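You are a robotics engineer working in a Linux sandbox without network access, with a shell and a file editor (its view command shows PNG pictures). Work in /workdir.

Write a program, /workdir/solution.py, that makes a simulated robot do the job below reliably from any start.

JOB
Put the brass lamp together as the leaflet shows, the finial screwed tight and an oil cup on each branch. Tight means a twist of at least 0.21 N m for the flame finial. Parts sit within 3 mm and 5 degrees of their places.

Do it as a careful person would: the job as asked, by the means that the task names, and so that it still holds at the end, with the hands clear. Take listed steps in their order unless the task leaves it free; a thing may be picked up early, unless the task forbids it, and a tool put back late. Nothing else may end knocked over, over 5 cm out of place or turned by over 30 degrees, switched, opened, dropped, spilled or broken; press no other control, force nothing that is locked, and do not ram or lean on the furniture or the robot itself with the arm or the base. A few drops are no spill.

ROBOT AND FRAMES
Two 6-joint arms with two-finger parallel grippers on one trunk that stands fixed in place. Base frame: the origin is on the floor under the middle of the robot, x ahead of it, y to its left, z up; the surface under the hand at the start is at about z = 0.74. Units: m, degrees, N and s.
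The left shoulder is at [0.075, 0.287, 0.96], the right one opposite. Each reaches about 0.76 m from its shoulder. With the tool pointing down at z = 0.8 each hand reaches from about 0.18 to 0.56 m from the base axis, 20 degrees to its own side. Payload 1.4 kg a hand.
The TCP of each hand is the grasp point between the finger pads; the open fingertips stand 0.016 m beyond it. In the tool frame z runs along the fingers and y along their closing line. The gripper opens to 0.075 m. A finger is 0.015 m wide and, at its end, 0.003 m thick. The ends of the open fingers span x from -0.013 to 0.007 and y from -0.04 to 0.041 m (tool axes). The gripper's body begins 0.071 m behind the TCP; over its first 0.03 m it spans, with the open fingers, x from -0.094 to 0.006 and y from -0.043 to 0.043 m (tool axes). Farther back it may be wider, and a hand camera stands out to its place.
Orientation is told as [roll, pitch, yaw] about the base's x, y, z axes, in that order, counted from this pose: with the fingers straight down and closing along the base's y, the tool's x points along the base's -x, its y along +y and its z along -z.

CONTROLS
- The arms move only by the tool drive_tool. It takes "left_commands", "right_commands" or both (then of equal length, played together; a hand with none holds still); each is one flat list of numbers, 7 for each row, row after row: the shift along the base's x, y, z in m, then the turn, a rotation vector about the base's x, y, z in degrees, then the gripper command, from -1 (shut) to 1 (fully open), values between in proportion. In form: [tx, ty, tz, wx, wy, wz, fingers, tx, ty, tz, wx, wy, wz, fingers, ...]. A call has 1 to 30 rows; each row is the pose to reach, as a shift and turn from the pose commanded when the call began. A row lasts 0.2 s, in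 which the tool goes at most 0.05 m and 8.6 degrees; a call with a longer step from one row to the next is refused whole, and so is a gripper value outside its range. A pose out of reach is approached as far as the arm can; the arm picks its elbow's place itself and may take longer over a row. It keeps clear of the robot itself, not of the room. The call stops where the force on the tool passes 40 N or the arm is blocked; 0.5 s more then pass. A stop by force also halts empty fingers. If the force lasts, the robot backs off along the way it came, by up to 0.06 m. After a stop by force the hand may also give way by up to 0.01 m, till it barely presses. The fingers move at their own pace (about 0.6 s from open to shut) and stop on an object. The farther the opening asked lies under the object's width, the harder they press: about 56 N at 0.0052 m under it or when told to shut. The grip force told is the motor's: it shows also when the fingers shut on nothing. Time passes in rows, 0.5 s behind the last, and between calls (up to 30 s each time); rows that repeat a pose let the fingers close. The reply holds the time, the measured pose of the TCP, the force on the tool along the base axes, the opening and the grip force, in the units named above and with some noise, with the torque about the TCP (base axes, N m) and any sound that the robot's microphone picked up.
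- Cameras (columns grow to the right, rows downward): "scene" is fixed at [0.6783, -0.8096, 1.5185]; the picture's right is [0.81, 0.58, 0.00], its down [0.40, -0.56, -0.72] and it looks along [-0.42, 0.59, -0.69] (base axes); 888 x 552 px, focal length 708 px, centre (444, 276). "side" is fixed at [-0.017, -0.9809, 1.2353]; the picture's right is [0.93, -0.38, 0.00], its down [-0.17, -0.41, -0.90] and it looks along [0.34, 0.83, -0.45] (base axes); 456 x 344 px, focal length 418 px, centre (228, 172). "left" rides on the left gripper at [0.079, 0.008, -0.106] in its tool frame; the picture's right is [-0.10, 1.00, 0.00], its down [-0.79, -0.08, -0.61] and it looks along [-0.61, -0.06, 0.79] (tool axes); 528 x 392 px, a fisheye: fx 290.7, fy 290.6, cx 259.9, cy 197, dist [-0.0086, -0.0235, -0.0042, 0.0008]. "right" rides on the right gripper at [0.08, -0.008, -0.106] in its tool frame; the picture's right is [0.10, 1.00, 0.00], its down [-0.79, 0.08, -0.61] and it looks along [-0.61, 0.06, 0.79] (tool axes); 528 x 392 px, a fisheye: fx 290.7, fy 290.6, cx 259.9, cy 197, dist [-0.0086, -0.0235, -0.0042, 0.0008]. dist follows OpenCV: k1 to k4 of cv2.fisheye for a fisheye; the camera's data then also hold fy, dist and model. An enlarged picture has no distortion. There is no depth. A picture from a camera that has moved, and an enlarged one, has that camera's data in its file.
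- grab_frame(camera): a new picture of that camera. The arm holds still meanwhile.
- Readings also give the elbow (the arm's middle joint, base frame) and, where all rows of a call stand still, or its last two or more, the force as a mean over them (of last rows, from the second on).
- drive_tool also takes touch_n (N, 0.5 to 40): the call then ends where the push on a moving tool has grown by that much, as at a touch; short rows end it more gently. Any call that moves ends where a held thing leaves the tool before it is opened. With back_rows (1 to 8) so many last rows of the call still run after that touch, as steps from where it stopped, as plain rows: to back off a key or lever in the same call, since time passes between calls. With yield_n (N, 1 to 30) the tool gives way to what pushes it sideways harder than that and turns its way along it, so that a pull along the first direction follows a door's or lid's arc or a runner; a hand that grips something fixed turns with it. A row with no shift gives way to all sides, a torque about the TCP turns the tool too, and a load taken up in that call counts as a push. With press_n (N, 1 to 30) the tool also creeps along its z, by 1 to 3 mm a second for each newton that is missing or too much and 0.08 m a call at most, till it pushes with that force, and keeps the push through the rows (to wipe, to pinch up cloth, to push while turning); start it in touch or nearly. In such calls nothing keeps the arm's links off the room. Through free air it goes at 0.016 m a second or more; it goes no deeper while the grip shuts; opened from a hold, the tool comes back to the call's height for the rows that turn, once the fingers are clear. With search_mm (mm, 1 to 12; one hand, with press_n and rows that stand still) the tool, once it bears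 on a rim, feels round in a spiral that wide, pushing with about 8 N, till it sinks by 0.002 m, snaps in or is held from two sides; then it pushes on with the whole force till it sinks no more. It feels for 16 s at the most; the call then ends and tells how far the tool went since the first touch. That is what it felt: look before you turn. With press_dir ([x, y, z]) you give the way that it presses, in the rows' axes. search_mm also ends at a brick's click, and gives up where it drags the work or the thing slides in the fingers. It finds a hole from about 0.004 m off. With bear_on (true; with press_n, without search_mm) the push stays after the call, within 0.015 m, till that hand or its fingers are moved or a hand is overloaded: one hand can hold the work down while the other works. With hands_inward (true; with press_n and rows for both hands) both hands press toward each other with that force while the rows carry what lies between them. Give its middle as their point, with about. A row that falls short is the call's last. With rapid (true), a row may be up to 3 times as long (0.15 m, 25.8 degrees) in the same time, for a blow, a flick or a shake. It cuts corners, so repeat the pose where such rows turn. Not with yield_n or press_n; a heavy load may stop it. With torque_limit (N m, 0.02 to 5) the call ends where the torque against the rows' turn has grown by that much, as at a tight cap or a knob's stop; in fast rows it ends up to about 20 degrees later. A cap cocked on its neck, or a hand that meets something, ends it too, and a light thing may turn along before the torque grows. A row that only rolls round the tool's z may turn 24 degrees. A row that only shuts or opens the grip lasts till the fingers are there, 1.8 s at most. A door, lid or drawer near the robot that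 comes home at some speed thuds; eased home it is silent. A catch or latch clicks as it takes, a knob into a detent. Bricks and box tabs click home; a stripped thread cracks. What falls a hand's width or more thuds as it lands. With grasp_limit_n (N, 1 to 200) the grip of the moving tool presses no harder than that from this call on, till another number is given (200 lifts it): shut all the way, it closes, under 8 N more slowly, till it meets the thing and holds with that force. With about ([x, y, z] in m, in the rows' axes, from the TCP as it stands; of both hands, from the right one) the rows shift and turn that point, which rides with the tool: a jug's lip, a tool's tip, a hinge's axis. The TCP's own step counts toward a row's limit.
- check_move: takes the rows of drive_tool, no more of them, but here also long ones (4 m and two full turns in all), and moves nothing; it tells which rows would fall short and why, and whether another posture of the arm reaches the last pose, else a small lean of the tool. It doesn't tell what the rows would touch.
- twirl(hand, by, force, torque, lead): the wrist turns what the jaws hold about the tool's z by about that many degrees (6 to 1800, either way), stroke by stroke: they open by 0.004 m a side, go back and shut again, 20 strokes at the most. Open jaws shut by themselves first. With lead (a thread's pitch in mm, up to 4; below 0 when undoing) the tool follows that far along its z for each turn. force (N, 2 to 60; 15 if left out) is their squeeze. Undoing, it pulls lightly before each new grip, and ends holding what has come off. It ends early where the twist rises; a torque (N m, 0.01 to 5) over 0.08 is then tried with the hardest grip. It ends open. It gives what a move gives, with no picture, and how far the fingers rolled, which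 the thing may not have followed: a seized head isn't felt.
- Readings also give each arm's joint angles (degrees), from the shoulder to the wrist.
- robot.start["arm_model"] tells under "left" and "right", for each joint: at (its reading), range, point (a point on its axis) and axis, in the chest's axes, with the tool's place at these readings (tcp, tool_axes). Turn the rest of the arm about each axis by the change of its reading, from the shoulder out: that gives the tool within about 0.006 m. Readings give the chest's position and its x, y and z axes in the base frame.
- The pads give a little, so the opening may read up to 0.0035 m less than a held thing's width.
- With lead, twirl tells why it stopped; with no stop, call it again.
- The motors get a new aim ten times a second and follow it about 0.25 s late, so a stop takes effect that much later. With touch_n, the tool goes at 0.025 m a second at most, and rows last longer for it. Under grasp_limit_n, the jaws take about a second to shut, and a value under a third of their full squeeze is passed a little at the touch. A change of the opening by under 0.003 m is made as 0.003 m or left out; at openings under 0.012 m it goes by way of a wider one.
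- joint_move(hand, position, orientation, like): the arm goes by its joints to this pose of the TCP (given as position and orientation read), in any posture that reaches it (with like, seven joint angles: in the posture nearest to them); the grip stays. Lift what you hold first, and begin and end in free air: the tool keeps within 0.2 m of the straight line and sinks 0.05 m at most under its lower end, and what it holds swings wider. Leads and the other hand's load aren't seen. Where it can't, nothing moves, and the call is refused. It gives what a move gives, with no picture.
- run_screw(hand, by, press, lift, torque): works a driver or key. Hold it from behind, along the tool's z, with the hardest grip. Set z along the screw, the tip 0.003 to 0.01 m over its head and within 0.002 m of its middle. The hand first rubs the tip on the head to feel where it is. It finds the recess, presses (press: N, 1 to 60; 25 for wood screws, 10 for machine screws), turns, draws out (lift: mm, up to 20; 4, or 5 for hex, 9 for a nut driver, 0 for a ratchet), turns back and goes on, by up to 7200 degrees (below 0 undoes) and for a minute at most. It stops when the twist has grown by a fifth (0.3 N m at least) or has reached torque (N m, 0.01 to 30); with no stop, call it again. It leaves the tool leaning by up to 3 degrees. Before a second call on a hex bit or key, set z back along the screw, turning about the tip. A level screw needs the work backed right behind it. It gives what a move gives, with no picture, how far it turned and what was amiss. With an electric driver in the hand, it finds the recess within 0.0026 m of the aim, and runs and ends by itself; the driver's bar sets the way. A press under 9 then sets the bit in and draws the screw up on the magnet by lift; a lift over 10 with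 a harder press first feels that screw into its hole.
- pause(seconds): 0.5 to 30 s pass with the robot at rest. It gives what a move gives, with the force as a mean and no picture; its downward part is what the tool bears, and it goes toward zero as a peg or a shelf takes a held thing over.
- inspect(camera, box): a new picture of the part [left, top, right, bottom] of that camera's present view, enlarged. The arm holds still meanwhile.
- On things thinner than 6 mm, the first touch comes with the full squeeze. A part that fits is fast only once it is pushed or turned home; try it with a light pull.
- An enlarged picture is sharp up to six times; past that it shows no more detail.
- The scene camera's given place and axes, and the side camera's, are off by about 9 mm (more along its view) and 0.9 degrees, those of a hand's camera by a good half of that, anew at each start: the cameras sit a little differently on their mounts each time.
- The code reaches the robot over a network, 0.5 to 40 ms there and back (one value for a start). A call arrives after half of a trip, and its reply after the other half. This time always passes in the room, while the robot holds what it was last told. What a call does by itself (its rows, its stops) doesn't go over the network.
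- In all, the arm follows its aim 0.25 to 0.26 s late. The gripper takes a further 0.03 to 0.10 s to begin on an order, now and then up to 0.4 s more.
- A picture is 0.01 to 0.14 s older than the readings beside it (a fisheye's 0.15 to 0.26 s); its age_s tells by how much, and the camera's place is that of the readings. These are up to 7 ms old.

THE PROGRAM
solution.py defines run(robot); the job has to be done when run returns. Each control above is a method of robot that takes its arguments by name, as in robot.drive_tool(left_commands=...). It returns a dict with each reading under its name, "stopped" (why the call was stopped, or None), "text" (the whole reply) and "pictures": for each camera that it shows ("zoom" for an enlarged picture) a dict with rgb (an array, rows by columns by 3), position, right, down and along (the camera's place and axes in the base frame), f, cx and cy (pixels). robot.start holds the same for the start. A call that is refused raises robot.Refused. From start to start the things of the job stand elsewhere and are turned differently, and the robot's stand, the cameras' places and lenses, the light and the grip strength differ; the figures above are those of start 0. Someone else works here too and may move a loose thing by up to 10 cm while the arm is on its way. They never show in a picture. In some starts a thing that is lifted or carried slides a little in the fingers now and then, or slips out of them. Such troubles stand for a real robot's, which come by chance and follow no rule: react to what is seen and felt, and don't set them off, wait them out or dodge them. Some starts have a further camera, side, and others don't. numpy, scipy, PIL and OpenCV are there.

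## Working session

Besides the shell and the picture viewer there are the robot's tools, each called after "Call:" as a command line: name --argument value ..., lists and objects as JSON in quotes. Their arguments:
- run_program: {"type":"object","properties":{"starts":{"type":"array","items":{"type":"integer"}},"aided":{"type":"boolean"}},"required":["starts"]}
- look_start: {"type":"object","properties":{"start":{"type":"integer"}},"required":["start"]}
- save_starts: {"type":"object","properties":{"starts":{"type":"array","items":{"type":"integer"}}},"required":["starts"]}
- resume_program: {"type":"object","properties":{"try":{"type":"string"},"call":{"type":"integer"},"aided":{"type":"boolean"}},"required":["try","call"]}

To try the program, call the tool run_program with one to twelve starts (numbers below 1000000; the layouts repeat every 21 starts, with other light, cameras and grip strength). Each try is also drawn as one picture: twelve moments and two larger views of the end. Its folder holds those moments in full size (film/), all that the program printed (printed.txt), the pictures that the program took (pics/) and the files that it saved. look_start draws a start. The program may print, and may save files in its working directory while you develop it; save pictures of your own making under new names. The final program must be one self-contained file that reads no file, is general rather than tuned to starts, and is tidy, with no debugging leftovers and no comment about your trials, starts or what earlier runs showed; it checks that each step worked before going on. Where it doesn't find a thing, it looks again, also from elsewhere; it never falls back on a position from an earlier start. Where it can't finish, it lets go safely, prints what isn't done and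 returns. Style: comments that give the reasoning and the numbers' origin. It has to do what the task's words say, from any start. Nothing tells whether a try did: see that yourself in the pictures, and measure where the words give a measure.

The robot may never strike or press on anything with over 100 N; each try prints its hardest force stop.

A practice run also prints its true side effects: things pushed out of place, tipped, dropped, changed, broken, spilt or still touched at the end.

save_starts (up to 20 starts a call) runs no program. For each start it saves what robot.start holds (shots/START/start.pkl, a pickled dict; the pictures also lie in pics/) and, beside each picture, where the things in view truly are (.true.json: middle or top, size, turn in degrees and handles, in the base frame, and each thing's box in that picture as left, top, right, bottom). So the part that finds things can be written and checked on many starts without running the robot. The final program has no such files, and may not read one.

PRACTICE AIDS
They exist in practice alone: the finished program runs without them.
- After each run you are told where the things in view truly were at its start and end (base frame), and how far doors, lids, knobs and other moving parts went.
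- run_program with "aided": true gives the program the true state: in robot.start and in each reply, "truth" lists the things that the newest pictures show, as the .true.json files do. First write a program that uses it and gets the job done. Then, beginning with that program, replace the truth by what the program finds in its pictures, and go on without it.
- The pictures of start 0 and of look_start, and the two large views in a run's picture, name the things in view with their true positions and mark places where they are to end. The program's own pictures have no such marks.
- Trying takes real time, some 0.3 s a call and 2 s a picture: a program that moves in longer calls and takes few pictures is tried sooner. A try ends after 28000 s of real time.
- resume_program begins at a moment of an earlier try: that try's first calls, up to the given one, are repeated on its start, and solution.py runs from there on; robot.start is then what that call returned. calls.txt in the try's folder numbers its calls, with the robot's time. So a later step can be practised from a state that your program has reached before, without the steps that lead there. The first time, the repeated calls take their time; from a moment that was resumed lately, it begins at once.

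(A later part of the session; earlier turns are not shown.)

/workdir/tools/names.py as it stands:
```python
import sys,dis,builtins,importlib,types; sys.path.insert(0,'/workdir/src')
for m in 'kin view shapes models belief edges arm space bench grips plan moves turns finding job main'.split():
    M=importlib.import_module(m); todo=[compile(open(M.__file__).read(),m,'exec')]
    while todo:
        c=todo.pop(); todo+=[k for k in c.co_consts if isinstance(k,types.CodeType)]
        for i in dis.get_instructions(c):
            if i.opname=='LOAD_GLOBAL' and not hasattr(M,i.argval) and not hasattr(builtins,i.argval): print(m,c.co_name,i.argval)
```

```bash
cd /workdir; wc -l src/*.py; python3 tools/names.py; cat tools/dryall.sh
```

```text
   292 src/arm.py
    46 src/arm0.py
    95 src/belief.py
   240 src/bench.py
    45 src/dev.py
    14 src/dims.py
   191 src/edges.py
    64 src/exp.py
   300 src/finding.py
   251 src/fit.py
    89 src/grips.py
   283 src/job.py
   151 src/kin.py
    15 src/main.py
    80 src/models.py
   489 src/moves.py
   120 src/plan.py
   193 src/shapes.py
   137 src/space.py
   220 src/turns.py
    51 src/view.py
  3366 total
#!/bin/bash
cd /workdir/tools; export OMP_NUM_THREADS=1 OPENBLAS_NUM_THREADS=1
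echo ${@:-$(seq 0 20)} | xargs -n1 -P2 python3 dry.py > ../v/dall.txt 2>&1; sort -n ../v/dall.txt | uniq | tail -25
```

```bash
cd /workdir; time tools/dryall.sh 0 4 9 13 2>&1 | tail -40
```

```text
0 34s 324 ok di0.9 st1.1 ri0.9 sl0.3 br1.9 br2.2 br2.5@-40 fork br1.8 br2.7@-80 fork br1.9 bo0.4 be1.2 fi1.1 cu0.3 cu0.3 cu0.4 cu0.4
4 57s 367 ok R(br 0.0) rake R(br 0.0) rake R(br 0.0) di0.8 st0.4 ri0.9 sl0.4 br0.9 br1.7 br2.2 br2.6@40 fork br1.9 bo0.3 be1.2 fiinf R(fi 1.0) fi1.0 cu0.2 cu0.2 cu0.2 cu2.7 R(cu 1.2) cu1.2
9 74s 344 ok di0.9 st0.3 ri0.9 sl0.4 br0.9 br2.1 br2.8 R(br 1.0) br2.2@-20 fork br1.6 brinf R(br 1.0) br2.5@-100 fork br1.6 bo0.4 be1.1 fi1.7 cu0.2 cu0.2 cu0.3 cu0.5
13 47s 328 ok di0.9 st0.3 ri0.9 sl0.3 br0.8 br1.7 br2.4@40 fork br1.7 brinf R(br 1.1) br2.4@80 fork br1.5 bo0.3 be1.1 fi1.0 cu0.2 cu0.2 cu0.2 cu1.3
real	1m51.856s
user	3m34.323s
sys	0m2.561s
```

```bash
cd /workdir; cat solution.py; cat src/dev.py; cat src/exp.py; cat tools/build.py; df -h /workdir | tail -1; du -sh runs
```

```text
import os; os.environ['OMP_NUM_THREADS']=os.environ['OPENBLAS_NUM_THREADS']='1'
import sys; sys.path.insert(0,'/workdir/src')
from exp import *
cv2.setNumThreads(1)
@guarded
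def run(robot):
    DEV.cap=2600
    try: main.run(Counted(robot))
    finally: b=DEV.bench; log('LEFT',[s[0] for s in steps_left(b)]); audit(b)
import os, time, cv2, numpy as np
np.set_printoptions(precision=1, suppress=True, linewidth=170)
class DEV:
    f = None; cap = 1e9; n = 0; calls = 0; on = True; t0 = time.time(); pics = True; dump = False
def log(*a):
    if not DEV.on: return
    if DEV.f is None: DEV.f = open('log.txt', 'w')
    print('%4d' % DEV.calls, *[round(float(x), 2) if isinstance(x, (float, np.floating)) else x for x in a], file=DEV.f, flush=True)
def show(t, name, need):
    if not DEV.on: return
    DEV.n += 1
    d = (t.T[:3, 3] - t.guess[:3, 3]) * 1000
    log('   fit#%d %s %s q %.2f sur %.0f share %.2f' % (DEV.n, getattr(t.view, 'name', ''), name, t.quality, t.surprise, t.share), d, '' if t.worth >= need else 'REJECTED')
    if DEV.dump==2 and t.view.dist is None and name!='jaws' and t.scale>2500:
        import pickle; os.makedirs('dump',exist_ok=True); v=t.view
        pickle.dump(dict(name=name,png=cv2.imencode('.png',v.rgb)[1],f=v.f,c=v.c,C=t.camera,T=t.T,q=t.quality,cam=v.name,solids=getattr(t.hidden,'solids',None)),open('dump/%04d.pkl'%DEV.n,'wb'))
    if not DEV.pics or not hasattr(t, 'px') or not len(t.px): return
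    import copy
    t = copy.copy(t)
    if not t.draw(): return
    t.probe(4); t.match(0)
    c = (t.px.min(0) + t.px.max(0)) / 2; h = np.ptp(t.px, axis=0).max() * .7 + 8; s = 300 / (2 * h)
    im = cv2.warpAffine(t.view.rgb[:, :, ::-1].copy(), np.array([[s, 0, 150 - c[0] * s], [0, s, 150 - c[1] * s]]), (300, 300))
    for p, g, f in zip(t.px, t.gap, t.found):
        ok = f > 0.15 and abs(g) < 1 + 1.6 * t.sigma
        cv2.circle(im, tuple(np.rint(((p - c) * s + 150) * 16).astype(int)), 16, (0, 255, 0) if ok else (255, 0, 255), -1, cv2.LINE_AA, 4)
    os.makedirs('fits', exist_ok=True); cv2.imwrite('fits/%04d.jpg' % DEV.n, im, [cv2.IMWRITE_JPEG_QUALITY, 85])
def bend(arm, behind, way, n):
    if DEV.on and os.path.exists('log.txt'):
        with open('bend.txt', 'a') as f: print(DEV.calls, arm.side, arm.held.kind if arm.holds() else 'none', n, *np.round(np.r_[arm.q, behind, way, arm.droop(arm.q)], 3), file=f)
DEV.bend = bend
from contextlib import contextmanager
@contextmanager
def suppress(E):
    try: yield
    except E as e: log('trouble passed over:', e)
class Counted:
    def __init__(self, robot): self.robot = robot; self.start = robot.start; self.Refused = robot.Refused; self.truth = robot.start.get('truth')
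    def __getattr__(self, name):
        def call(**kw):
            if DEV.calls > DEV.cap: DEV.cap = 1e9; raise TimeoutError('call cap')
            r = getattr(self.robot, name)(**kw); DEV.calls += 1; self.last = r
            if 'ound' in r.get('text', ''): log('SOUND', [l for l in r['text'].split('\n') if 'ound' in l])
            return r
        return call
from main import *
import main, sys,os,pickle; sys.path.insert(0,'/workdir/tools')
from sim0 import true_pose, KEY
DEV.on=True
def alltruth(robot):
    seen={}; pics={}
    for c in ('scene','side','left','right'):
        try: r=robot.grab_frame(camera=c)
        except robot.Refused: continue
        pics.update(r['pictures'])
        for t in r.get('truth',[]): seen[tuple(t['centre'])]=t
    return list(seen.values()),dict(robot.start,pictures=pics)
def compare_truth(b,thing,truth):
    L=[true_pose(t) for t in truth]
    if not L or thing.kind in FIXTURES: return 'at %s %.0f'%(thing.T[:3,3]*100,heading(thing.T[:3,0]))
    k,T=min(L,key=lambda x:norm(apply(x[1],SHAPE[x[0]].centre)-thing.centre))
    per=1 if k in ROUND else SYMMETRY.get(k,360)
    d=(thing.centre-apply(T,SHAPE[k].centre))*1000; yaw=wrapped(heading(thing.T[:3,0])-heading(T[:3,0]),per)
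    return '%s d %s yaw %.0f up %s true %s'%('ok' if k==thing.kind and norm(d)<30 else 'WRONG '+k,d,yaw,thing.T[2,:3],T[2,:3])
def found(b,thing,view): log('FOUND',thing.kind,view.name,compare_truth(b,thing,b.robot.last.get('truth',[])))
DEV.found=found
def keep(b,view,*more):
    if not DEV.dump: return
    import gzip
    r=b.robot; b.robot=None; L=b.lenses; b.lenses=None; lens=[a.lens for a in b.arms]; lv=view.levels; view.levels=[]; rgb=view.rgb; view.rgb=cv2.imencode('.png',rgb)[1]
    for a in b.arms: a.lens=None
    for t in b.things: t.shape=t.shapes=None
    os.makedirs('keep',exist_ok=True); pickle.dump((b,view,r.last.get('truth',[]))+more,open('keep/%s%04d.pkl'%('z' if more else 'o',DEV.calls),'wb'))
    b.robot=r; b.lenses=L; view.levels=lv; view.rgb=rgb; reshape(b)
    for a,l in zip(b.arms,lens): a.lens=l
def reshape(b):
    for a in b.arms: a.working=0.0; a.nudge(0); a.home=home_for(a.side,b.cameras['scene'].T[:3,3])
    for t in b.things: t.shape=SHAPE[t.kind]; t.shapes=[t.shape,SHAPE['rod']] if t.kind=='foot' else [t.shape]
def unkeep(f):
    out=pickle.load(open(f,'rb')); reshape(out[0]); out[1].rgb=cv2.imdecode(out[1].rgb,1); return out
DEV.keep=keep
def setup(robot):
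    b=Bench(Counted(robot)); get_ready(b); return b
def audit(b):
    seen={}
    for c in b.cameras:
        for t in b.robot.grab_frame(camera=c).get('truth',[]): seen[tuple(t['centre'])]=t
    for t in b.things: log('AUDIT',t.kind,'LOST' if t.lost else compare_truth(b,t,list(seen.values())))
def save(b,*more):
    r=b.robot; b.robot=None
    pickle.dump((b,)+more,open('ckpt_%d.pkl'%DEV.calls,'wb')); b.robot=r; log('CKPT')
def load(robot,run,call):
    import glob
    out=pickle.load(open(glob.glob('/workdir/runs/%s*/ckpt_%d.pkl'%(run,call))[0],'rb')); b=out[0]
    b.robot=Counted(robot); DEV.calls=call
    reshape(b)
    return out if len(out)>1 else b
def tell(b,*names):
    r=b.robot.grab_frame(camera='scene')
    for t in r.get('truth',[]):
        if KEY[t['name']] in names: log('TRUE',{k:v for k,v in t.items() if k not in('size','box','handles')})
DEV.save=save
def guarded(f):
    def run(robot):
        import traceback
        try: f(robot)
        except Exception: log('CRASH',traceback.format_exc()[-900:]); print('crash')
        import resource; log('END',time.process_time(),time.time()-DEV.t0,resource.getrusage(0).ru_maxrss>>10)
    return run
"""Join the modules into one file: build.py [out]"""
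import re, sys
ORDER = 'kin view shapes dims models belief edges arm space bench grips plan moves turns finding job main'.split()
text = open('/workdir/src/head.txt').read()
for name in ORDER:
    lines = []
    for line in open(f'/workdir/src/{name}.py'):
        if line.rstrip().endswith('# DEV') or re.match(r'from (%s|dev) import' % '|'.join(ORDER), line):
            continue
        lines.append(line.rstrip() + '\n')
    body = ''.join(lines).strip('\n')
    text += body + '\n\n\n'
text = text.rstrip() + '\n'
assert 'DEV' not in text and not re.search(r'(?<![.\w])(log|show)\(', text)
compile(text, 'solution', 'exec')
open(sys.argv[1] if len(sys.argv) > 1 else '/workdir/v/built.py', 'w').write(text)
print(len(text.split('\n')), 'lines; longest', max(map(len, text.split('\n'))))
/dev/vda        252G   18G   64G  22% /
16G	runs
```

Call:
run_program --starts '[106,107,108,110,111,112,113,115,116,117,118,124]'

```text
start 106: the program ran to its end; ended at 1427 s after 1359 calls; force stops 0; side effects: none; picture: runs/036_start106/film.png
truly, at the start (base frame, m): lamp foot middle [0.501, 0.038, 0.849], turned 75.0 degrees; drip dish middle [0.513, 0.278, 0.75], turned -7.0 degrees; stout lamp stem middle [0.365, 0.032, 0.76], turned 136.0 degrees; branch ring middle [0.361, 0.117, 0.749], turned 176.0 degrees; slim lamp stem middle [0.383, 0.296, 0.765], turned 48.0 degrees; star oil bowl middle [0.59, 0.423, 0.753], turned 38.0 degrees; lamp bead middle [0.444, 0.377, 0.747], turned -165.0 degrees; lamp branch middle [0.393, 0.206, 0.748], turned -4.0 degrees; small oil cup middle [0.708, 0.046, 0.754], turned 167.0 degrees; lamp branch middle [0.419, -0.264, 0.748], turned -1.0 degrees; small oil cup middle [0.648, -0.328, 0.754], turned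 -159.0 degrees; lamp branch middle [0.513, -0.171, 0.767], turned 10.0 degrees; small oil cup middle [0.382, -0.393, 0.754], turned 1.0 degrees; lamp branch middle [0.432, -0.183, 0.748], turned -159.0 degrees; small oil cup middle [0.376, -0.113, 0.754], turned -179.0 degrees; flame finial middle [0.7, -0.185, 0.749], turned -1.0 degrees
truly, at the end (base frame, m): lamp foot middle [0.501, 0.038, 0.849], turned 74.0 degrees; drip dish middle [0.501, 0.038, 0.79], turned -53.0 degrees; stout lamp stem middle [0.501, 0.038, 0.82], turned 137.0 degrees; branch ring middle [0.501, 0.037, 0.849], turned -45.0 degrees; slim lamp stem middle [0.501, 0.037, 0.883], turned 148.0 degrees; star oil bowl middle [0.501, 0.038, 0.921], turned -42.0 degrees; lamp bead middle [0.5, 0.038, 0.941], turned 123.0 degrees; lamp branch middle [0.465, 0.0, 0.864], turned -135.0 degrees; small oil cup middle [0.558, 0.094, 0.89], turned 174.0 degrees; lamp branch middle [0.538, 0.001, 0.864], turned -45.0 degrees; small oil cup middle [0.444, -0.02, 0.89], turned -108.0 degrees; lamp branch middle [0.537, 0.073, 0.864], turned 45.0 degrees; small oil cup middle [0.559, -0.019, 0.89], turned -159.0 degrees; lamp branch middle [0.464, 0.073, 0.864], turned 135.0 degrees; small oil cup middle [0.444, 0.094, 0.89], turned -168.0 degrees; flame finial middle [0.501, 0.038, 0.978], turned 146.0 degrees
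The lamp is together and its finial is tight.

start 107: the program ran to its end; ended at 1622 s after 1495 calls; force stops 0; side effects: none; picture: runs/036_start107/film.png
truly, at the start (base frame, m): lamp foot middle [0.45, 0.09, 0.849], turned -90.0 degrees; drip dish middle [0.529, 0.25, 0.75], turned 16.0 degrees; stout lamp stem middle [0.422, 0.359, 0.76], turned -62.0 degrees; branch ring middle [0.405, 0.276, 0.749], turned -38.0 degrees; slim lamp stem middle [0.325, 0.237, 0.765], turned -41.0 degrees; star oil bowl middle [0.548, 0.407, 0.753], turned -98.0 degrees; lamp bead middle [0.332, 0.382, 0.747], turned -39.0 degrees; lamp branch middle [0.337, -0.277, 0.748], turned 28.0 degrees; small oil cup middle [0.62, -0.257, 0.754], turned 172.0 degrees; lamp branch middle [0.439, -0.253, 0.748], turned -2.0 degrees; small oil cup middle [0.583, 0.056, 0.754], turned -63.0 degrees; lamp branch middle [0.343, 0.073, 0.748], turned -93.0 degrees; small oil cup middle [0.336, -0.183, 0.754], turned -86.0 degrees; lamp branch middle [0.389, -0.095, 0.748], turned 131.0 degrees; small oil cup middle [0.727, -0.041, 0.754], turned -44.0 degrees; flame finial middle [0.64, 0.14, 0.749], turned 178.0 degrees
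truly, at the end (base frame, m): lamp foot middle [0.45, 0.09, 0.849], turned -90.0 degrees; drip dish middle [0.45, 0.09, 0.79], turned -58.0 degrees; stout lamp stem middle [0.45, 0.09, 0.82], turned -50.0 degrees; branch ring middle [0.449, 0.09, 0.849], turned -56.0 degrees; slim lamp stem middle [0.45, 0.09, 0.883], turned -148.0 degrees; star oil bowl middle [0.45, 0.09, 0.921], turned -127.0 degrees; lamp bead middle [0.45, 0.09, 0.941], turned -9.0 degrees; lamp branch middle [0.492, 0.119, 0.864], turned 34.0 degrees; small oil cup middle [0.382, 0.046, 0.89], turned -149.0 degrees; lamp branch middle [0.478, 0.047, 0.864], turned -56.0 degrees; small oil cup middle [0.495, 0.023, 0.89], turned -105.0 degrees; lamp branch middle [0.406, 0.062, 0.864], turned -146.0 degrees; small oil cup middle [0.405, 0.158, 0.89], turned -62.0 degrees; lamp branch middle [0.421, 0.133, 0.864], turned 124.0 degrees; small oil cup middle [0.517, 0.135, 0.89], turned 26.0 degrees; flame finial middle [0.45, 0.09, 0.978], turned 54.0 degrees
The lamp is together and its finial is tight.

start 108: the program ran to its end; ended at 1889 s after 1977 calls; force stops 0; side effects: none; picture: runs/036_start108/film.png
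truly, at the start (base frame, m): lamp foot middle [0.388, -0.106, 0.849], turned -93.0 degrees; drip dish middle [0.544, 0.038, 0.75], turned 101.0 degrees; stout lamp stem middle [0.269, 0.068, 0.76], turned -4.0 degrees; branch ring middle [0.423, 0.243, 0.749], turned -14.0 degrees; slim lamp stem middle [0.562, 0.239, 0.765], turned -179.0 degrees; star oil bowl middle [0.378, 0.083, 0.753], turned 62.0 degrees; lamp bead middle [0.337, 0.239, 0.747], turned 76.0 degrees; lamp branch middle [0.537, -0.107, 0.748], turned 19.0 degrees; small oil cup middle [0.255, -0.103, 0.754], turned -10.0 degrees; lamp branch middle [0.425, -0.348, 0.767], turned 39.0 degrees; small oil cup middle [0.287, -0.303, 0.754], turned -62.0 degrees; lamp branch middle [0.515, -0.454, 0.748], turned 174.0 degrees; small oil cup middle [0.359, -0.522, 0.754], turned 75.0 degrees; lamp branch middle [0.299, -0.413, 0.748], turned -30.0 degrees; small oil cup middle [0.571, -0.264, 0.754], turned 66.0 degrees; flame finial middle [0.311, -0.229, 0.749], turned -97.0 degrees
truly, at the end (base frame, m): lamp foot middle [0.388, -0.106, 0.849], turned -93.0 degrees; drip dish middle [0.388, -0.107, 0.79], turned 127.0 degrees; stout lamp stem middle [0.388, -0.106, 0.82], turned 53.0 degrees; branch ring middle [0.388, -0.106, 0.849], turned 91.0 degrees; slim lamp stem middle [0.388, -0.106, 0.883], turned -153.0 degrees; star oil bowl middle [0.388, -0.106, 0.921], turned 58.0 degrees; lamp bead middle [0.388, -0.107, 0.941], turned -11.0 degrees; lamp branch middle [0.44, -0.106, 0.864], turned 1.0 degrees; small oil cup middle [0.391, -0.187, 0.89], turned 159.0 degrees; lamp branch middle [0.388, -0.055, 0.864], turned 91.0 degrees; small oil cup middle [0.388, -0.025, 0.89], turned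 -80.0 degrees; lamp branch middle [0.39, -0.157, 0.864], turned -89.0 degrees; small oil cup middle [0.47, -0.106, 0.89], turned -85.0 degrees; lamp branch middle [0.337, -0.106, 0.864], turned -179.0 degrees; small oil cup middle [0.307, -0.107, 0.89], turned 65.0 degrees; flame finial middle [0.388, -0.106, 0.978], turned -85.0 degrees
The lamp is together and its finial is tight.

start 110: the program ran to its end; ended at 1869 s after 1870 calls; force stops 1, the hardest at 40 N; side effects: none; picture: runs/036_start110/film.png
truly, at the start (base frame, m): lamp foot middle [0.528, 0.065, 0.849], turned -97.0 degrees; drip dish middle [0.485, 0.224, 0.75], turned -100.0 degrees; stout lamp stem middle [0.345, 0.487, 0.76], turned 14.0 degrees; branch ring middle [0.317, 0.06, 0.749], turned -8.0 degrees; slim lamp stem middle [0.341, 0.228, 0.765], turned -113.0 degrees; star oil bowl middle [0.437, 0.486, 0.753], turned -176.0 degrees; lamp bead middle [0.624, 0.316, 0.747], turned -127.0 degrees; lamp branch middle [0.588, -0.31, 0.748], turned 19.0 degrees; small oil cup middle [0.463, -0.362, 0.754], turned -148.0 degrees; lamp branch middle [0.47, -0.176, 0.767], turned -10.0 degrees; small oil cup middle [0.399, 0.091, 0.754], turned 98.0 degrees; lamp branch middle [0.635, -0.07, 0.753], turned 11.0 degrees; small oil cup middle [0.348, -0.201, 0.754], turned -109.0 degrees; lamp branch middle [0.345, -0.056, 0.748], turned 129.0 degrees; small oil cup middle [0.41, -0.084, 0.754], turned 33.0 degrees; flame finial middle [0.615, 0.206, 0.749], turned -76.0 degrees
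truly, at the end (base frame, m): lamp foot middle [0.523, 0.068, 0.849], turned -105.0 degrees; drip dish middle [0.523, 0.068, 0.79], turned 169.0 degrees; stout lamp stem middle [0.523, 0.067, 0.82], turned -128.0 degrees; branch ring middle [0.523, 0.069, 0.849], turned -72.0 degrees; slim lamp stem middle [0.524, 0.068, 0.883], turned -162.0 degrees; star oil bowl middle [0.523, 0.068, 0.921], turned 170.0 degrees; lamp bead middle [0.523, 0.068, 0.941], turned -149.0 degrees; lamp branch middle [0.508, 0.118, 0.864], turned 108.0 degrees; small oil cup middle [0.55, -0.008, 0.89], turned 1.0 degrees; lamp branch middle [0.54, 0.02, 0.864], turned -72.0 degrees; small oil cup middle [0.601, 0.094, 0.89], turned -114.0 degrees; lamp branch middle [0.475, 0.052, 0.864], turned -162.0 degrees; small oil cup middle [0.498, 0.146, 0.89], turned -78.0 degrees; lamp branch middle [0.572, 0.084, 0.864], turned 18.0 degrees; small oil cup middle [0.447, 0.043, 0.89], turned 65.0 degrees; flame finial middle [0.523, 0.068, 0.978], turned 58.0 degrees
The lamp is together and its finial is tight.

start 111: the program ran to its end; ended at 1405 s after 1265 calls; force stops 0; side effects: none; picture: runs/036_start111/film.png
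truly, at the start (base frame, m): lamp foot middle [0.45, -0.11, 0.849], turned -90.0 degrees; drip dish middle [0.611, 0.067, 0.75], turned -108.0 degrees; stout lamp stem middle [0.459, 0.131, 0.76], turned 8.0 degrees; branch ring middle [0.434, 0.024, 0.749], turned 163.0 degrees; slim lamp stem middle [0.32, -0.113, 0.765], turned 141.0 degrees; star oil bowl middle [0.612, 0.201, 0.753], turned 96.0 degrees; lamp bead middle [0.383, 0.299, 0.747], turned -9.0 degrees; lamp branch middle [0.415, -0.444, 0.753], turned -96.0 degrees; small oil cup middle [0.324, -0.256, 0.754], turned -5.0 degrees; lamp branch middle [0.631, -0.234, 0.748], turned -163.0 degrees; small oil cup middle [0.354, -0.333, 0.754], turned 67.0 degrees; lamp branch middle [0.335, -0.48, 0.748], turned 72.0 degrees; small oil cup middle [0.4, -0.254, 0.754], turned -13.0 degrees; lamp branch middle [0.668, -0.344, 0.748], turned 91.0 degrees; small oil cup middle [0.592, -0.168, 0.754], turned 173.0 degrees; flame finial middle [0.598, -0.049, 0.749], turned -118.0 degrees
truly, at the end (base frame, m): lamp foot middle [0.45, -0.11, 0.849], turned -90.0 degrees; drip dish middle [0.45, -0.109, 0.79], turned -127.0 degrees; stout lamp stem middle [0.45, -0.109, 0.82], turned -62.0 degrees; branch ring middle [0.45, -0.109, 0.849], turned 178.0 degrees; slim lamp stem middle [0.45, -0.109, 0.883], turned 168.0 degrees; star oil bowl middle [0.45, -0.109, 0.921], turned 56.0 degrees; lamp bead middle [0.45, -0.109, 0.941], turned 6.0 degrees; lamp branch middle [0.449, -0.16, 0.864], turned -92.0 degrees; small oil cup middle [0.369, -0.107, 0.89], turned -8.0 degrees; lamp branch middle [0.399, -0.107, 0.864], turned 178.0 degrees; small oil cup middle [0.452, -0.028, 0.89], turned 61.0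 degrees; lamp branch middle [0.452, -0.058, 0.864], turned 88.0 degrees; small oil cup middle [0.532, -0.111, 0.89], turned -40.0 degrees; lamp branch middle [0.502, -0.11, 0.864], turned -2.0 degrees; small oil cup middle [0.449, -0.19, 0.89], turned -128.0 degrees; flame finial middle [0.45, -0.11, 0.978], turned 35.0 degrees
The lamp is together and its finial is tight.

start 112: the program ran to its end; ended at 1429 s after 1378 calls; force stops 0; side effects: none; picture: runs/036_start112/film.png
truly, at the start (base frame, m): lamp foot middle [0.451, 0.046, 0.849], turned -90.0 degrees; drip dish middle [0.547, 0.211, 0.75], turned 8.0 degrees; stout lamp stem middle [0.428, 0.201, 0.76], turned -97.0 degrees; branch ring middle [0.357, 0.25, 0.749], turned -97.0 degrees; slim lamp stem middle [0.375, 0.427, 0.765], turned 56.0 degrees; star oil bowl middle [0.513, 0.491, 0.753], turned 155.0 degrees; lamp bead middle [0.429, 0.378, 0.747], turned -85.0 degrees; lamp branch middle [0.348, 0.174, 0.748], turned -3.0 degrees; small oil cup middle [0.582, 0.074, 0.754], turned 126.0 degrees; lamp branch middle [0.317, -0.197, 0.748], turned -96.0 degrees; small oil cup middle [0.403, -0.185, 0.754], turned -36.0 degrees; lamp branch middle [0.725, -0.071, 0.748], turned -168.0 degrees; small oil cup middle [0.322, -0.015, 0.754], turned 161.0 degrees; lamp branch middle [0.407, -0.289, 0.748], turned 101.0 degrees; small oil cup middle [0.681, -0.191, 0.754], turned 90.0 degrees; flame finial middle [0.531, 0.363, 0.749], turned 166.0 degrees
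truly, at the end (base frame, m): lamp foot middle [0.451, 0.046, 0.849], turned -90.0 degrees; drip dish middle [0.451, 0.046, 0.79], turned 28.0 degrees; stout lamp stem middle [0.451, 0.046, 0.82], turned -98.0 degrees; branch ring middle [0.451, 0.045, 0.849], turned -90.0 degrees; slim lamp stem middle [0.451, 0.046, 0.883], turned -50.0 degrees; star oil bowl middle [0.451, 0.046, 0.921], turned 70.0 degrees; lamp bead middle [0.451, 0.046, 0.941], turned -136.0 degrees; lamp branch middle [0.451, -0.006, 0.864], turned -90.0 degrees; small oil cup middle [0.451, 0.126, 0.89], turned 121.0 degrees; lamp branch middle [0.502, 0.045, 0.864], turned 0.0 degrees; small oil cup middle [0.369, 0.045, 0.89], turned -7.0 degrees; lamp branch middle [0.451, 0.097, 0.864], turned 90.0 degrees; small oil cup middle [0.451, -0.036, 0.89], turned 135.0 degrees; lamp branch middle [0.399, 0.045, 0.864], turned 180.0 degrees; small oil cup middle [0.532, 0.045, 0.89], turned 90.0 degrees; flame finial middle [0.451, 0.046, 0.978], turned 3.0 degrees
The lamp is together and its finial is tight.

start 113: the program ran to its end; ended at 1543 s after 1446 calls; force stops 0; side effects: none; picture: runs/036_start113/film.png
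truly, at the start (base frame, m): lamp foot middle [0.486, -0.028, 0.849], turned -88.0 degrees; drip dish middle [0.49, 0.217, 0.75], turned -116.0 degrees; stout lamp stem middle [0.468, 0.325, 0.76], turned -76.0 degrees; branch ring middle [0.367, 0.143, 0.749], turned -175.0 degrees; slim lamp stem middle [0.414, 0.349, 0.765], turned -171.0 degrees; star oil bowl middle [0.574, 0.367, 0.753], turned 142.0 degrees; lamp bead middle [0.377, 0.271, 0.747], turned -69.0 degrees; lamp branch middle [0.648, 0.11, 0.748], turned 118.0 degrees; small oil cup middle [0.353, -0.177, 0.754], turned 64.0 degrees; lamp branch middle [0.65, -0.259, 0.748], turned 57.0 degrees; small oil cup middle [0.347, -0.428, 0.754], turned 114.0 degrees; lamp branch middle [0.495, -0.264, 0.768], turned 1.0 degrees; small oil cup middle [0.376, -0.303, 0.754], turned -77.0 degrees; lamp branch middle [0.528, -0.335, 0.767], turned 32.0 degrees; small oil cup middle [0.519, -0.418, 0.754], turned 86.0 degrees; flame finial middle [0.632, -0.096, 0.749], turned -28.0 degrees
truly, at the end (base frame, m): lamp foot middle [0.485, -0.029, 0.849], turned -92.0 degrees; drip dish middle [0.485, -0.029, 0.79], turned -132.0 degrees; stout lamp stem middle [0.485, -0.029, 0.82], turned -174.0 degrees; branch ring middle [0.485, -0.03, 0.849], turned 66.0 degrees; slim lamp stem middle [0.485, -0.029, 0.883], turned -51.0 degrees; star oil bowl middle [0.485, -0.029, 0.921], turned 115.0 degrees; lamp bead middle [0.485, -0.029, 0.941], turned -79.0 degrees; lamp branch middle [0.507, 0.017, 0.864], turned 66.0 degrees; small oil cup middle [0.411, 0.003, 0.89], turned 71.0 degrees; lamp branch middle [0.464, -0.076, 0.864], turned -114.0 degrees; small oil cup middle [0.559, -0.062, 0.89],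 turned 156.0 degrees; lamp branch middle [0.438, -0.009, 0.864], turned 156.0 degrees; small oil cup middle [0.519, 0.044, 0.89], turned -74.0 degrees; lamp branch middle [0.532, -0.051, 0.864], turned -24.0 degrees; small oil cup middle [0.453, -0.103, 0.89], turned 159.0 degrees; flame finial middle [0.485, -0.029, 0.978], turned 122.0 degrees
The lamp is together and its finial is tight.

start 115: the program ran to its end; ended at 1470 s after 1450 calls; force stops 0; side effects: none; picture: runs/036_start115/film.png
truly, at the start (base frame, m): lamp foot middle [0.499, -0.044, 0.849], turned -87.0 degrees; drip dish middle [0.615, 0.105, 0.75], turned -86.0 degrees; stout lamp stem middle [0.387, 0.36, 0.76], turned -136.0 degrees; branch ring middle [0.44, 0.175, 0.749], turned -6.0 degrees; slim lamp stem middle [0.638, 0.296, 0.765], turned -87.0 degrees; star oil bowl middle [0.492, 0.371, 0.753], turned 22.0 degrees; lamp bead middle [0.369, 0.234, 0.747], turned 20.0 degrees; lamp branch middle [0.637, -0.018, 0.748], turned -39.0 degrees; small oil cup middle [0.376, -0.13, 0.754], turned -180.0 degrees; lamp branch middle [0.371, -0.014, 0.748], turned -77.0 degrees; small oil cup middle [0.459, -0.406, 0.754], turned -94.0 degrees; lamp branch middle [0.614, -0.268, 0.767], turned 161.0 degrees; small oil cup middle [0.365, -0.277, 0.754], turned 132.0 degrees; lamp branch middle [0.609, -0.398, 0.748], turned 65.0 degrees; small oil cup middle [0.414, -0.52, 0.754], turned -9.0 degrees; flame finial middle [0.453, -0.187, 0.749], turned 109.0 degrees
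truly, at the end (base frame, m): lamp foot middle [0.499, -0.044, 0.849], turned -87.0 degrees; drip dish middle [0.499, -0.044, 0.79], turned -83.0 degrees; stout lamp stem middle [0.499, -0.044, 0.82], turned -151.0 degrees; branch ring middle [0.498, -0.044, 0.849], turned 43.0 degrees; slim lamp stem middle [0.499, -0.044, 0.883], turned -55.0 degrees; star oil bowl middle [0.499, -0.044, 0.921], turned 2.0 degrees; lamp bead middle [0.498, -0.044, 0.941], turned -10.0 degrees; lamp branch middle [0.461, -0.08, 0.864], turned -137.0 degrees; small oil cup middle [0.443, 0.015, 0.89], turned 161.0 degrees; lamp branch middle [0.463, -0.007, 0.864], turned 133.0 degrees; small oil cup middle [0.44, -0.1, 0.89], turned 10.0 degrees; lamp branch middle [0.534, -0.082, 0.864], turned -47.0 degrees; small oil cup middle [0.557, 0.012, 0.89], turned 120.0 degrees; lamp branch middle [0.536, -0.009, 0.864], turned 43.0 degrees; small oil cup middle [0.554, -0.103, 0.89], turned 154.0 degrees; flame finial middle [0.499, -0.044, 0.978], turned 41.0 degrees
The lamp is together and its finial is tight.

start 116: the program ran to its end; ended at 1717 s after 1693 calls; force stops 0; side effects: none; picture: runs/036_start116/film.png
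truly, at the start (base frame, m): lamp foot middle [0.456, 0.033, 0.849], turned 96.0 degrees; drip dish middle [0.427, 0.256, 0.75], turned -106.0 degrees; stout lamp stem middle [0.388, 0.438, 0.76], turned -27.0 degrees; branch ring middle [0.313, 0.198, 0.749], turned 27.0 degrees; slim lamp stem middle [0.547, 0.239, 0.765], turned -128.0 degrees; star oil bowl middle [0.567, 0.434, 0.753], turned 130.0 degrees; lamp bead middle [0.613, 0.165, 0.747], turned 112.0 degrees; lamp branch middle [0.609, -0.09, 0.748], turned 104.0 degrees; small oil cup middle [0.587, 0.087, 0.754], turned -16.0 degrees; lamp branch middle [0.308, 0.041, 0.748], turned -53.0 degrees; small oil cup middle [0.676, -0.218, 0.754], turned -63.0 degrees; lamp branch middle [0.419, -0.356, 0.748], turned -107.0 degrees; small oil cup middle [0.401, -0.208, 0.754], turned -166.0 degrees; lamp branch middle [0.382, -0.12, 0.748], turned 76.0 degrees; small oil cup middle [0.482, -0.354, 0.754], turned -64.0 degrees; flame finial middle [0.338, -0.028, 0.749], turned 9.0 degrees
truly, at the end (base frame, m): lamp foot middle [0.457, 0.033, 0.849], turned 96.0 degrees; drip dish middle [0.457, 0.032, 0.79], turned -107.0 degrees; stout lamp stem middle [0.456, 0.033, 0.82], turned -118.0 degrees; branch ring middle [0.456, 0.032, 0.849], turned 105.0 degrees; slim lamp stem middle [0.457, 0.032, 0.883], turned -80.0 degrees; star oil bowl middle [0.457, 0.032, 0.921], turned 148.0 degrees; lamp bead middle [0.456, 0.033, 0.941], turned 23.0 degrees; lamp branch middle [0.443, 0.082, 0.864], turned 105.0 degrees; small oil cup middle [0.436, 0.11, 0.89], turned 6.0 degrees; lamp branch middle [0.506, 0.045, 0.864], turned 15.0 degrees; small oil cup middle [0.535, 0.053, 0.89], turned 66.0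 degrees; lamp branch middle [0.47, -0.018, 0.864], turned -75.0 degrees; small oil cup middle [0.378, 0.011, 0.89], turned -123.0 degrees; lamp branch middle [0.406, 0.019, 0.864], turned -165.0 degrees; small oil cup middle [0.478, -0.046, 0.89], turned -23.0 degrees; flame finial middle [0.456, 0.033, 0.978], turned 31.0 degrees
The lamp is together and its finial is tight.

start 117: the program ran to its end; ended at 1470 s after 1379 calls; force stops 0; side effects: none; picture: runs/036_start117/film.png
truly, at the start (base frame, m): lamp foot middle [0.451, 0.013, 0.849], turned -91.0 degrees; drip dish middle [0.527, 0.181, 0.75], turned -2.0 degrees; stout lamp stem middle [0.433, 0.241, 0.76], turned 62.0 degrees; branch ring middle [0.403, 0.144, 0.749], turned -151.0 degrees; slim lamp stem middle [0.376, 0.219, 0.765], turned -78.0 degrees; star oil bowl middle [0.583, 0.401, 0.753], turned -151.0 degrees; lamp bead middle [0.353, 0.286, 0.747], turned 30.0 degrees; lamp branch middle [0.418, -0.121, 0.766], turned 62.0 degrees; small oil cup middle [0.335, -0.151, 0.754], turned 148.0 degrees; lamp branch middle [0.315, 0.089, 0.748], turned 97.0 degrees; small oil cup middle [0.367, -0.44, 0.754], turned 89.0 degrees; lamp branch middle [0.596, 0.021, 0.748], turned 22.0 degrees; small oil cup middle [0.442, -0.373, 0.754], turned 56.0 degrees; lamp branch middle [0.669, -0.161, 0.748], turned -150.0 degrees; small oil cup middle [0.36, -0.271, 0.754], turned -66.0 degrees; flame finial middle [0.641, 0.22, 0.749], turned 174.0 degrees
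truly, at the end (base frame, m): lamp foot middle [0.451, 0.013, 0.849], turned -91.0 degrees; drip dish middle [0.451, 0.013, 0.79], turned 69.0 degrees; stout lamp stem middle [0.451, 0.013, 0.82], turned 109.0 degrees; branch ring middle [0.45, 0.013, 0.849], turned 2.0 degrees; slim lamp stem middle [0.451, 0.013, 0.883], turned 135.0 degrees; star oil bowl middle [0.451, 0.013, 0.921], turned 158.0 degrees; lamp bead middle [0.45, 0.013, 0.941], turned -71.0 degrees; lamp branch middle [0.453, -0.038, 0.864], turned -88.0 degrees; small oil cup middle [0.369, 0.009, 0.89], turned -163.0 degrees; lamp branch middle [0.399, 0.011, 0.864], turned -178.0 degrees; small oil cup middle [0.532, 0.016, 0.89], turned -162.0 degrees; lamp branch middle [0.502, 0.015, 0.864], turned 2.0 degrees; small oil cup middle [0.454, -0.069, 0.89], turned 65.0 degrees; lamp branch middle [0.449, 0.064, 0.864], turned 92.0 degrees; small oil cup middle [0.448, 0.094, 0.89], turned -63.0 degrees; flame finial middle [0.451, 0.013, 0.978], turned 23.0 degrees
The lamp is together and its finial is tight.

start 118: the program ran to its end; ended at 1402 s after 1323 calls; force stops 0; side effects: none; picture: runs/036_start118/film.png
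truly, at the start (base frame, m): lamp foot middle [0.489, -0.042, 0.849], turned -91.0 degrees; drip dish middle [0.449, 0.285, 0.75], turned -72.0 degrees; stout lamp stem middle [0.362, -0.056, 0.76], turned -71.0 degrees; branch ring middle [0.659, -0.023, 0.749], turned 86.0 degrees; slim lamp stem middle [0.534, 0.105, 0.765], turned 35.0 degrees; star oil bowl middle [0.625, 0.283, 0.753], turned -37.0 degrees; lamp bead middle [0.386, 0.154, 0.747], turned 90.0 degrees; lamp branch middle [0.499, -0.413, 0.748], turned -11.0 degrees; small oil cup middle [0.599, 0.128, 0.754], turned -16.0 degrees; lamp branch middle [0.619, -0.26, 0.766], turned -136.0 degrees; small oil cup middle [0.433, -0.325, 0.754], turned -58.0 degrees; lamp branch middle [0.671, -0.426, 0.748], turned 151.0 degrees; small oil cup middle [0.38, -0.21, 0.754], turned 20.0 degrees; lamp branch middle [0.444, -0.192, 0.753], turned 79.0 degrees; small oil cup middle [0.528, -0.512, 0.754], turned -57.0 degrees; flame finial middle [0.419, 0.086, 0.749], turned -33.0 degrees
truly, at the end (base frame, m): lamp foot middle [0.489, -0.042, 0.849], turned -92.0 degrees; drip dish middle [0.489, -0.042, 0.79], turned -38.0 degrees; stout lamp stem middle [0.489, -0.043, 0.82], turned -70.0 degrees; branch ring middle [0.489, -0.043, 0.849], turned 160.0 degrees; slim lamp stem middle [0.489, -0.043, 0.883], turned 112.0 degrees; star oil bowl middle [0.489, -0.043, 0.921], turned -55.0 degrees; lamp bead middle [0.489, -0.043, 0.941], turned 57.0 degrees; lamp branch middle [0.472, -0.091, 0.864], turned -110.0 degrees; small oil cup middle [0.414, -0.015, 0.89], turned -13.0 degrees; lamp branch middle [0.538, -0.061, 0.864], turned -20.0 degrees; small oil cup middle [0.566, -0.071, 0.89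], turned 76.0 degrees; lamp branch middle [0.508, 0.005, 0.864], turned 70.0 degrees; small oil cup middle [0.519, 0.033, 0.89], turned -19.0 degrees; lamp branch middle [0.441, -0.025, 0.864], turned 160.0 degrees; small oil cup middle [0.462, -0.119, 0.89], turned 20.0 degrees; flame finial middle [0.489, -0.042, 0.978], turned -49.0 degrees
The lamp is together and its finial is tight.

start 124: the program ran to its end; ended at 1414 s after 1365 calls; force stops 0; side effects: none; picture: runs/036_start124/film.png
truly, at the start (base frame, m): lamp foot middle [0.45, -0.29, 0.849], turned -95.0 degrees; drip dish middle [0.519, -0.127, 0.75], turned -86.0 degrees; stout lamp stem middle [0.349, -0.064, 0.76], turned -19.0 degrees; branch ring middle [0.334, 0.045, 0.749], turned -92.0 degrees; slim lamp stem middle [0.467, 0.131, 0.765], turned 178.0 degrees; star oil bowl middle [0.586, 0.018, 0.753], turned 41.0 degrees; lamp bead middle [0.44, 0.042, 0.747], turned -69.0 degrees; lamp branch middle [0.325, -0.456, 0.748], turned -89.0 degrees; small oil cup middle [0.616, -0.318, 0.754], turned -154.0 degrees; lamp branch middle [0.291, -0.665, 0.748], turned -80.0 degrees; small oil cup middle [0.406, -0.425, 0.754], turned -51.0 degrees; lamp branch middle [0.444, -0.64, 0.748], turned -60.0 degrees; small oil cup middle [0.4, -0.538, 0.754], turned -164.0 degrees; lamp branch middle [0.31, -0.299, 0.753], turned 100.0 degrees; small oil cup middle [0.567, -0.711, 0.754], turned -144.0 degrees; flame finial middle [0.611, -0.192, 0.749], turned 47.0 degrees
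truly, at the end (base frame, m): lamp foot middle [0.448, -0.291, 0.849], turned -99.0 degrees; drip dish middle [0.448, -0.291, 0.79], turned -69.0 degrees; stout lamp stem middle [0.448, -0.291, 0.82], turned 67.0 degrees; branch ring middle [0.449, -0.29, 0.849], turned -174.0 degrees; slim lamp stem middle [0.449, -0.291, 0.883], turned 110.0 degrees; star oil bowl middle [0.448, -0.291, 0.921], turned 3.0 degrees; lamp bead middle [0.448, -0.291, 0.941], turned -99.0 degrees; lamp branch middle [0.398, -0.295, 0.864], turned -174.0 degrees; small oil cup middle [0.457, -0.371, 0.89], turned -145.0 degrees; lamp branch middle [0.444, -0.239, 0.864], turned 96.0 degrees; small oil cup middle [0.441, -0.21, 0.89], turned -168.0 degrees; lamp branch middle [0.5, -0.285, 0.864], turned 6.0 degrees; small oil cup middle [0.368, -0.298, 0.89], turned -177.0 degrees; lamp branch middle [0.454, -0.341, 0.864], turned -84.0 degrees; small oil cup middle [0.53, -0.281, 0.89], turned -167.0 degrees; flame finial middle [0.448, -0.291, 0.978], turned 15.0 degrees
The lamp is together and its finial is tight.
```

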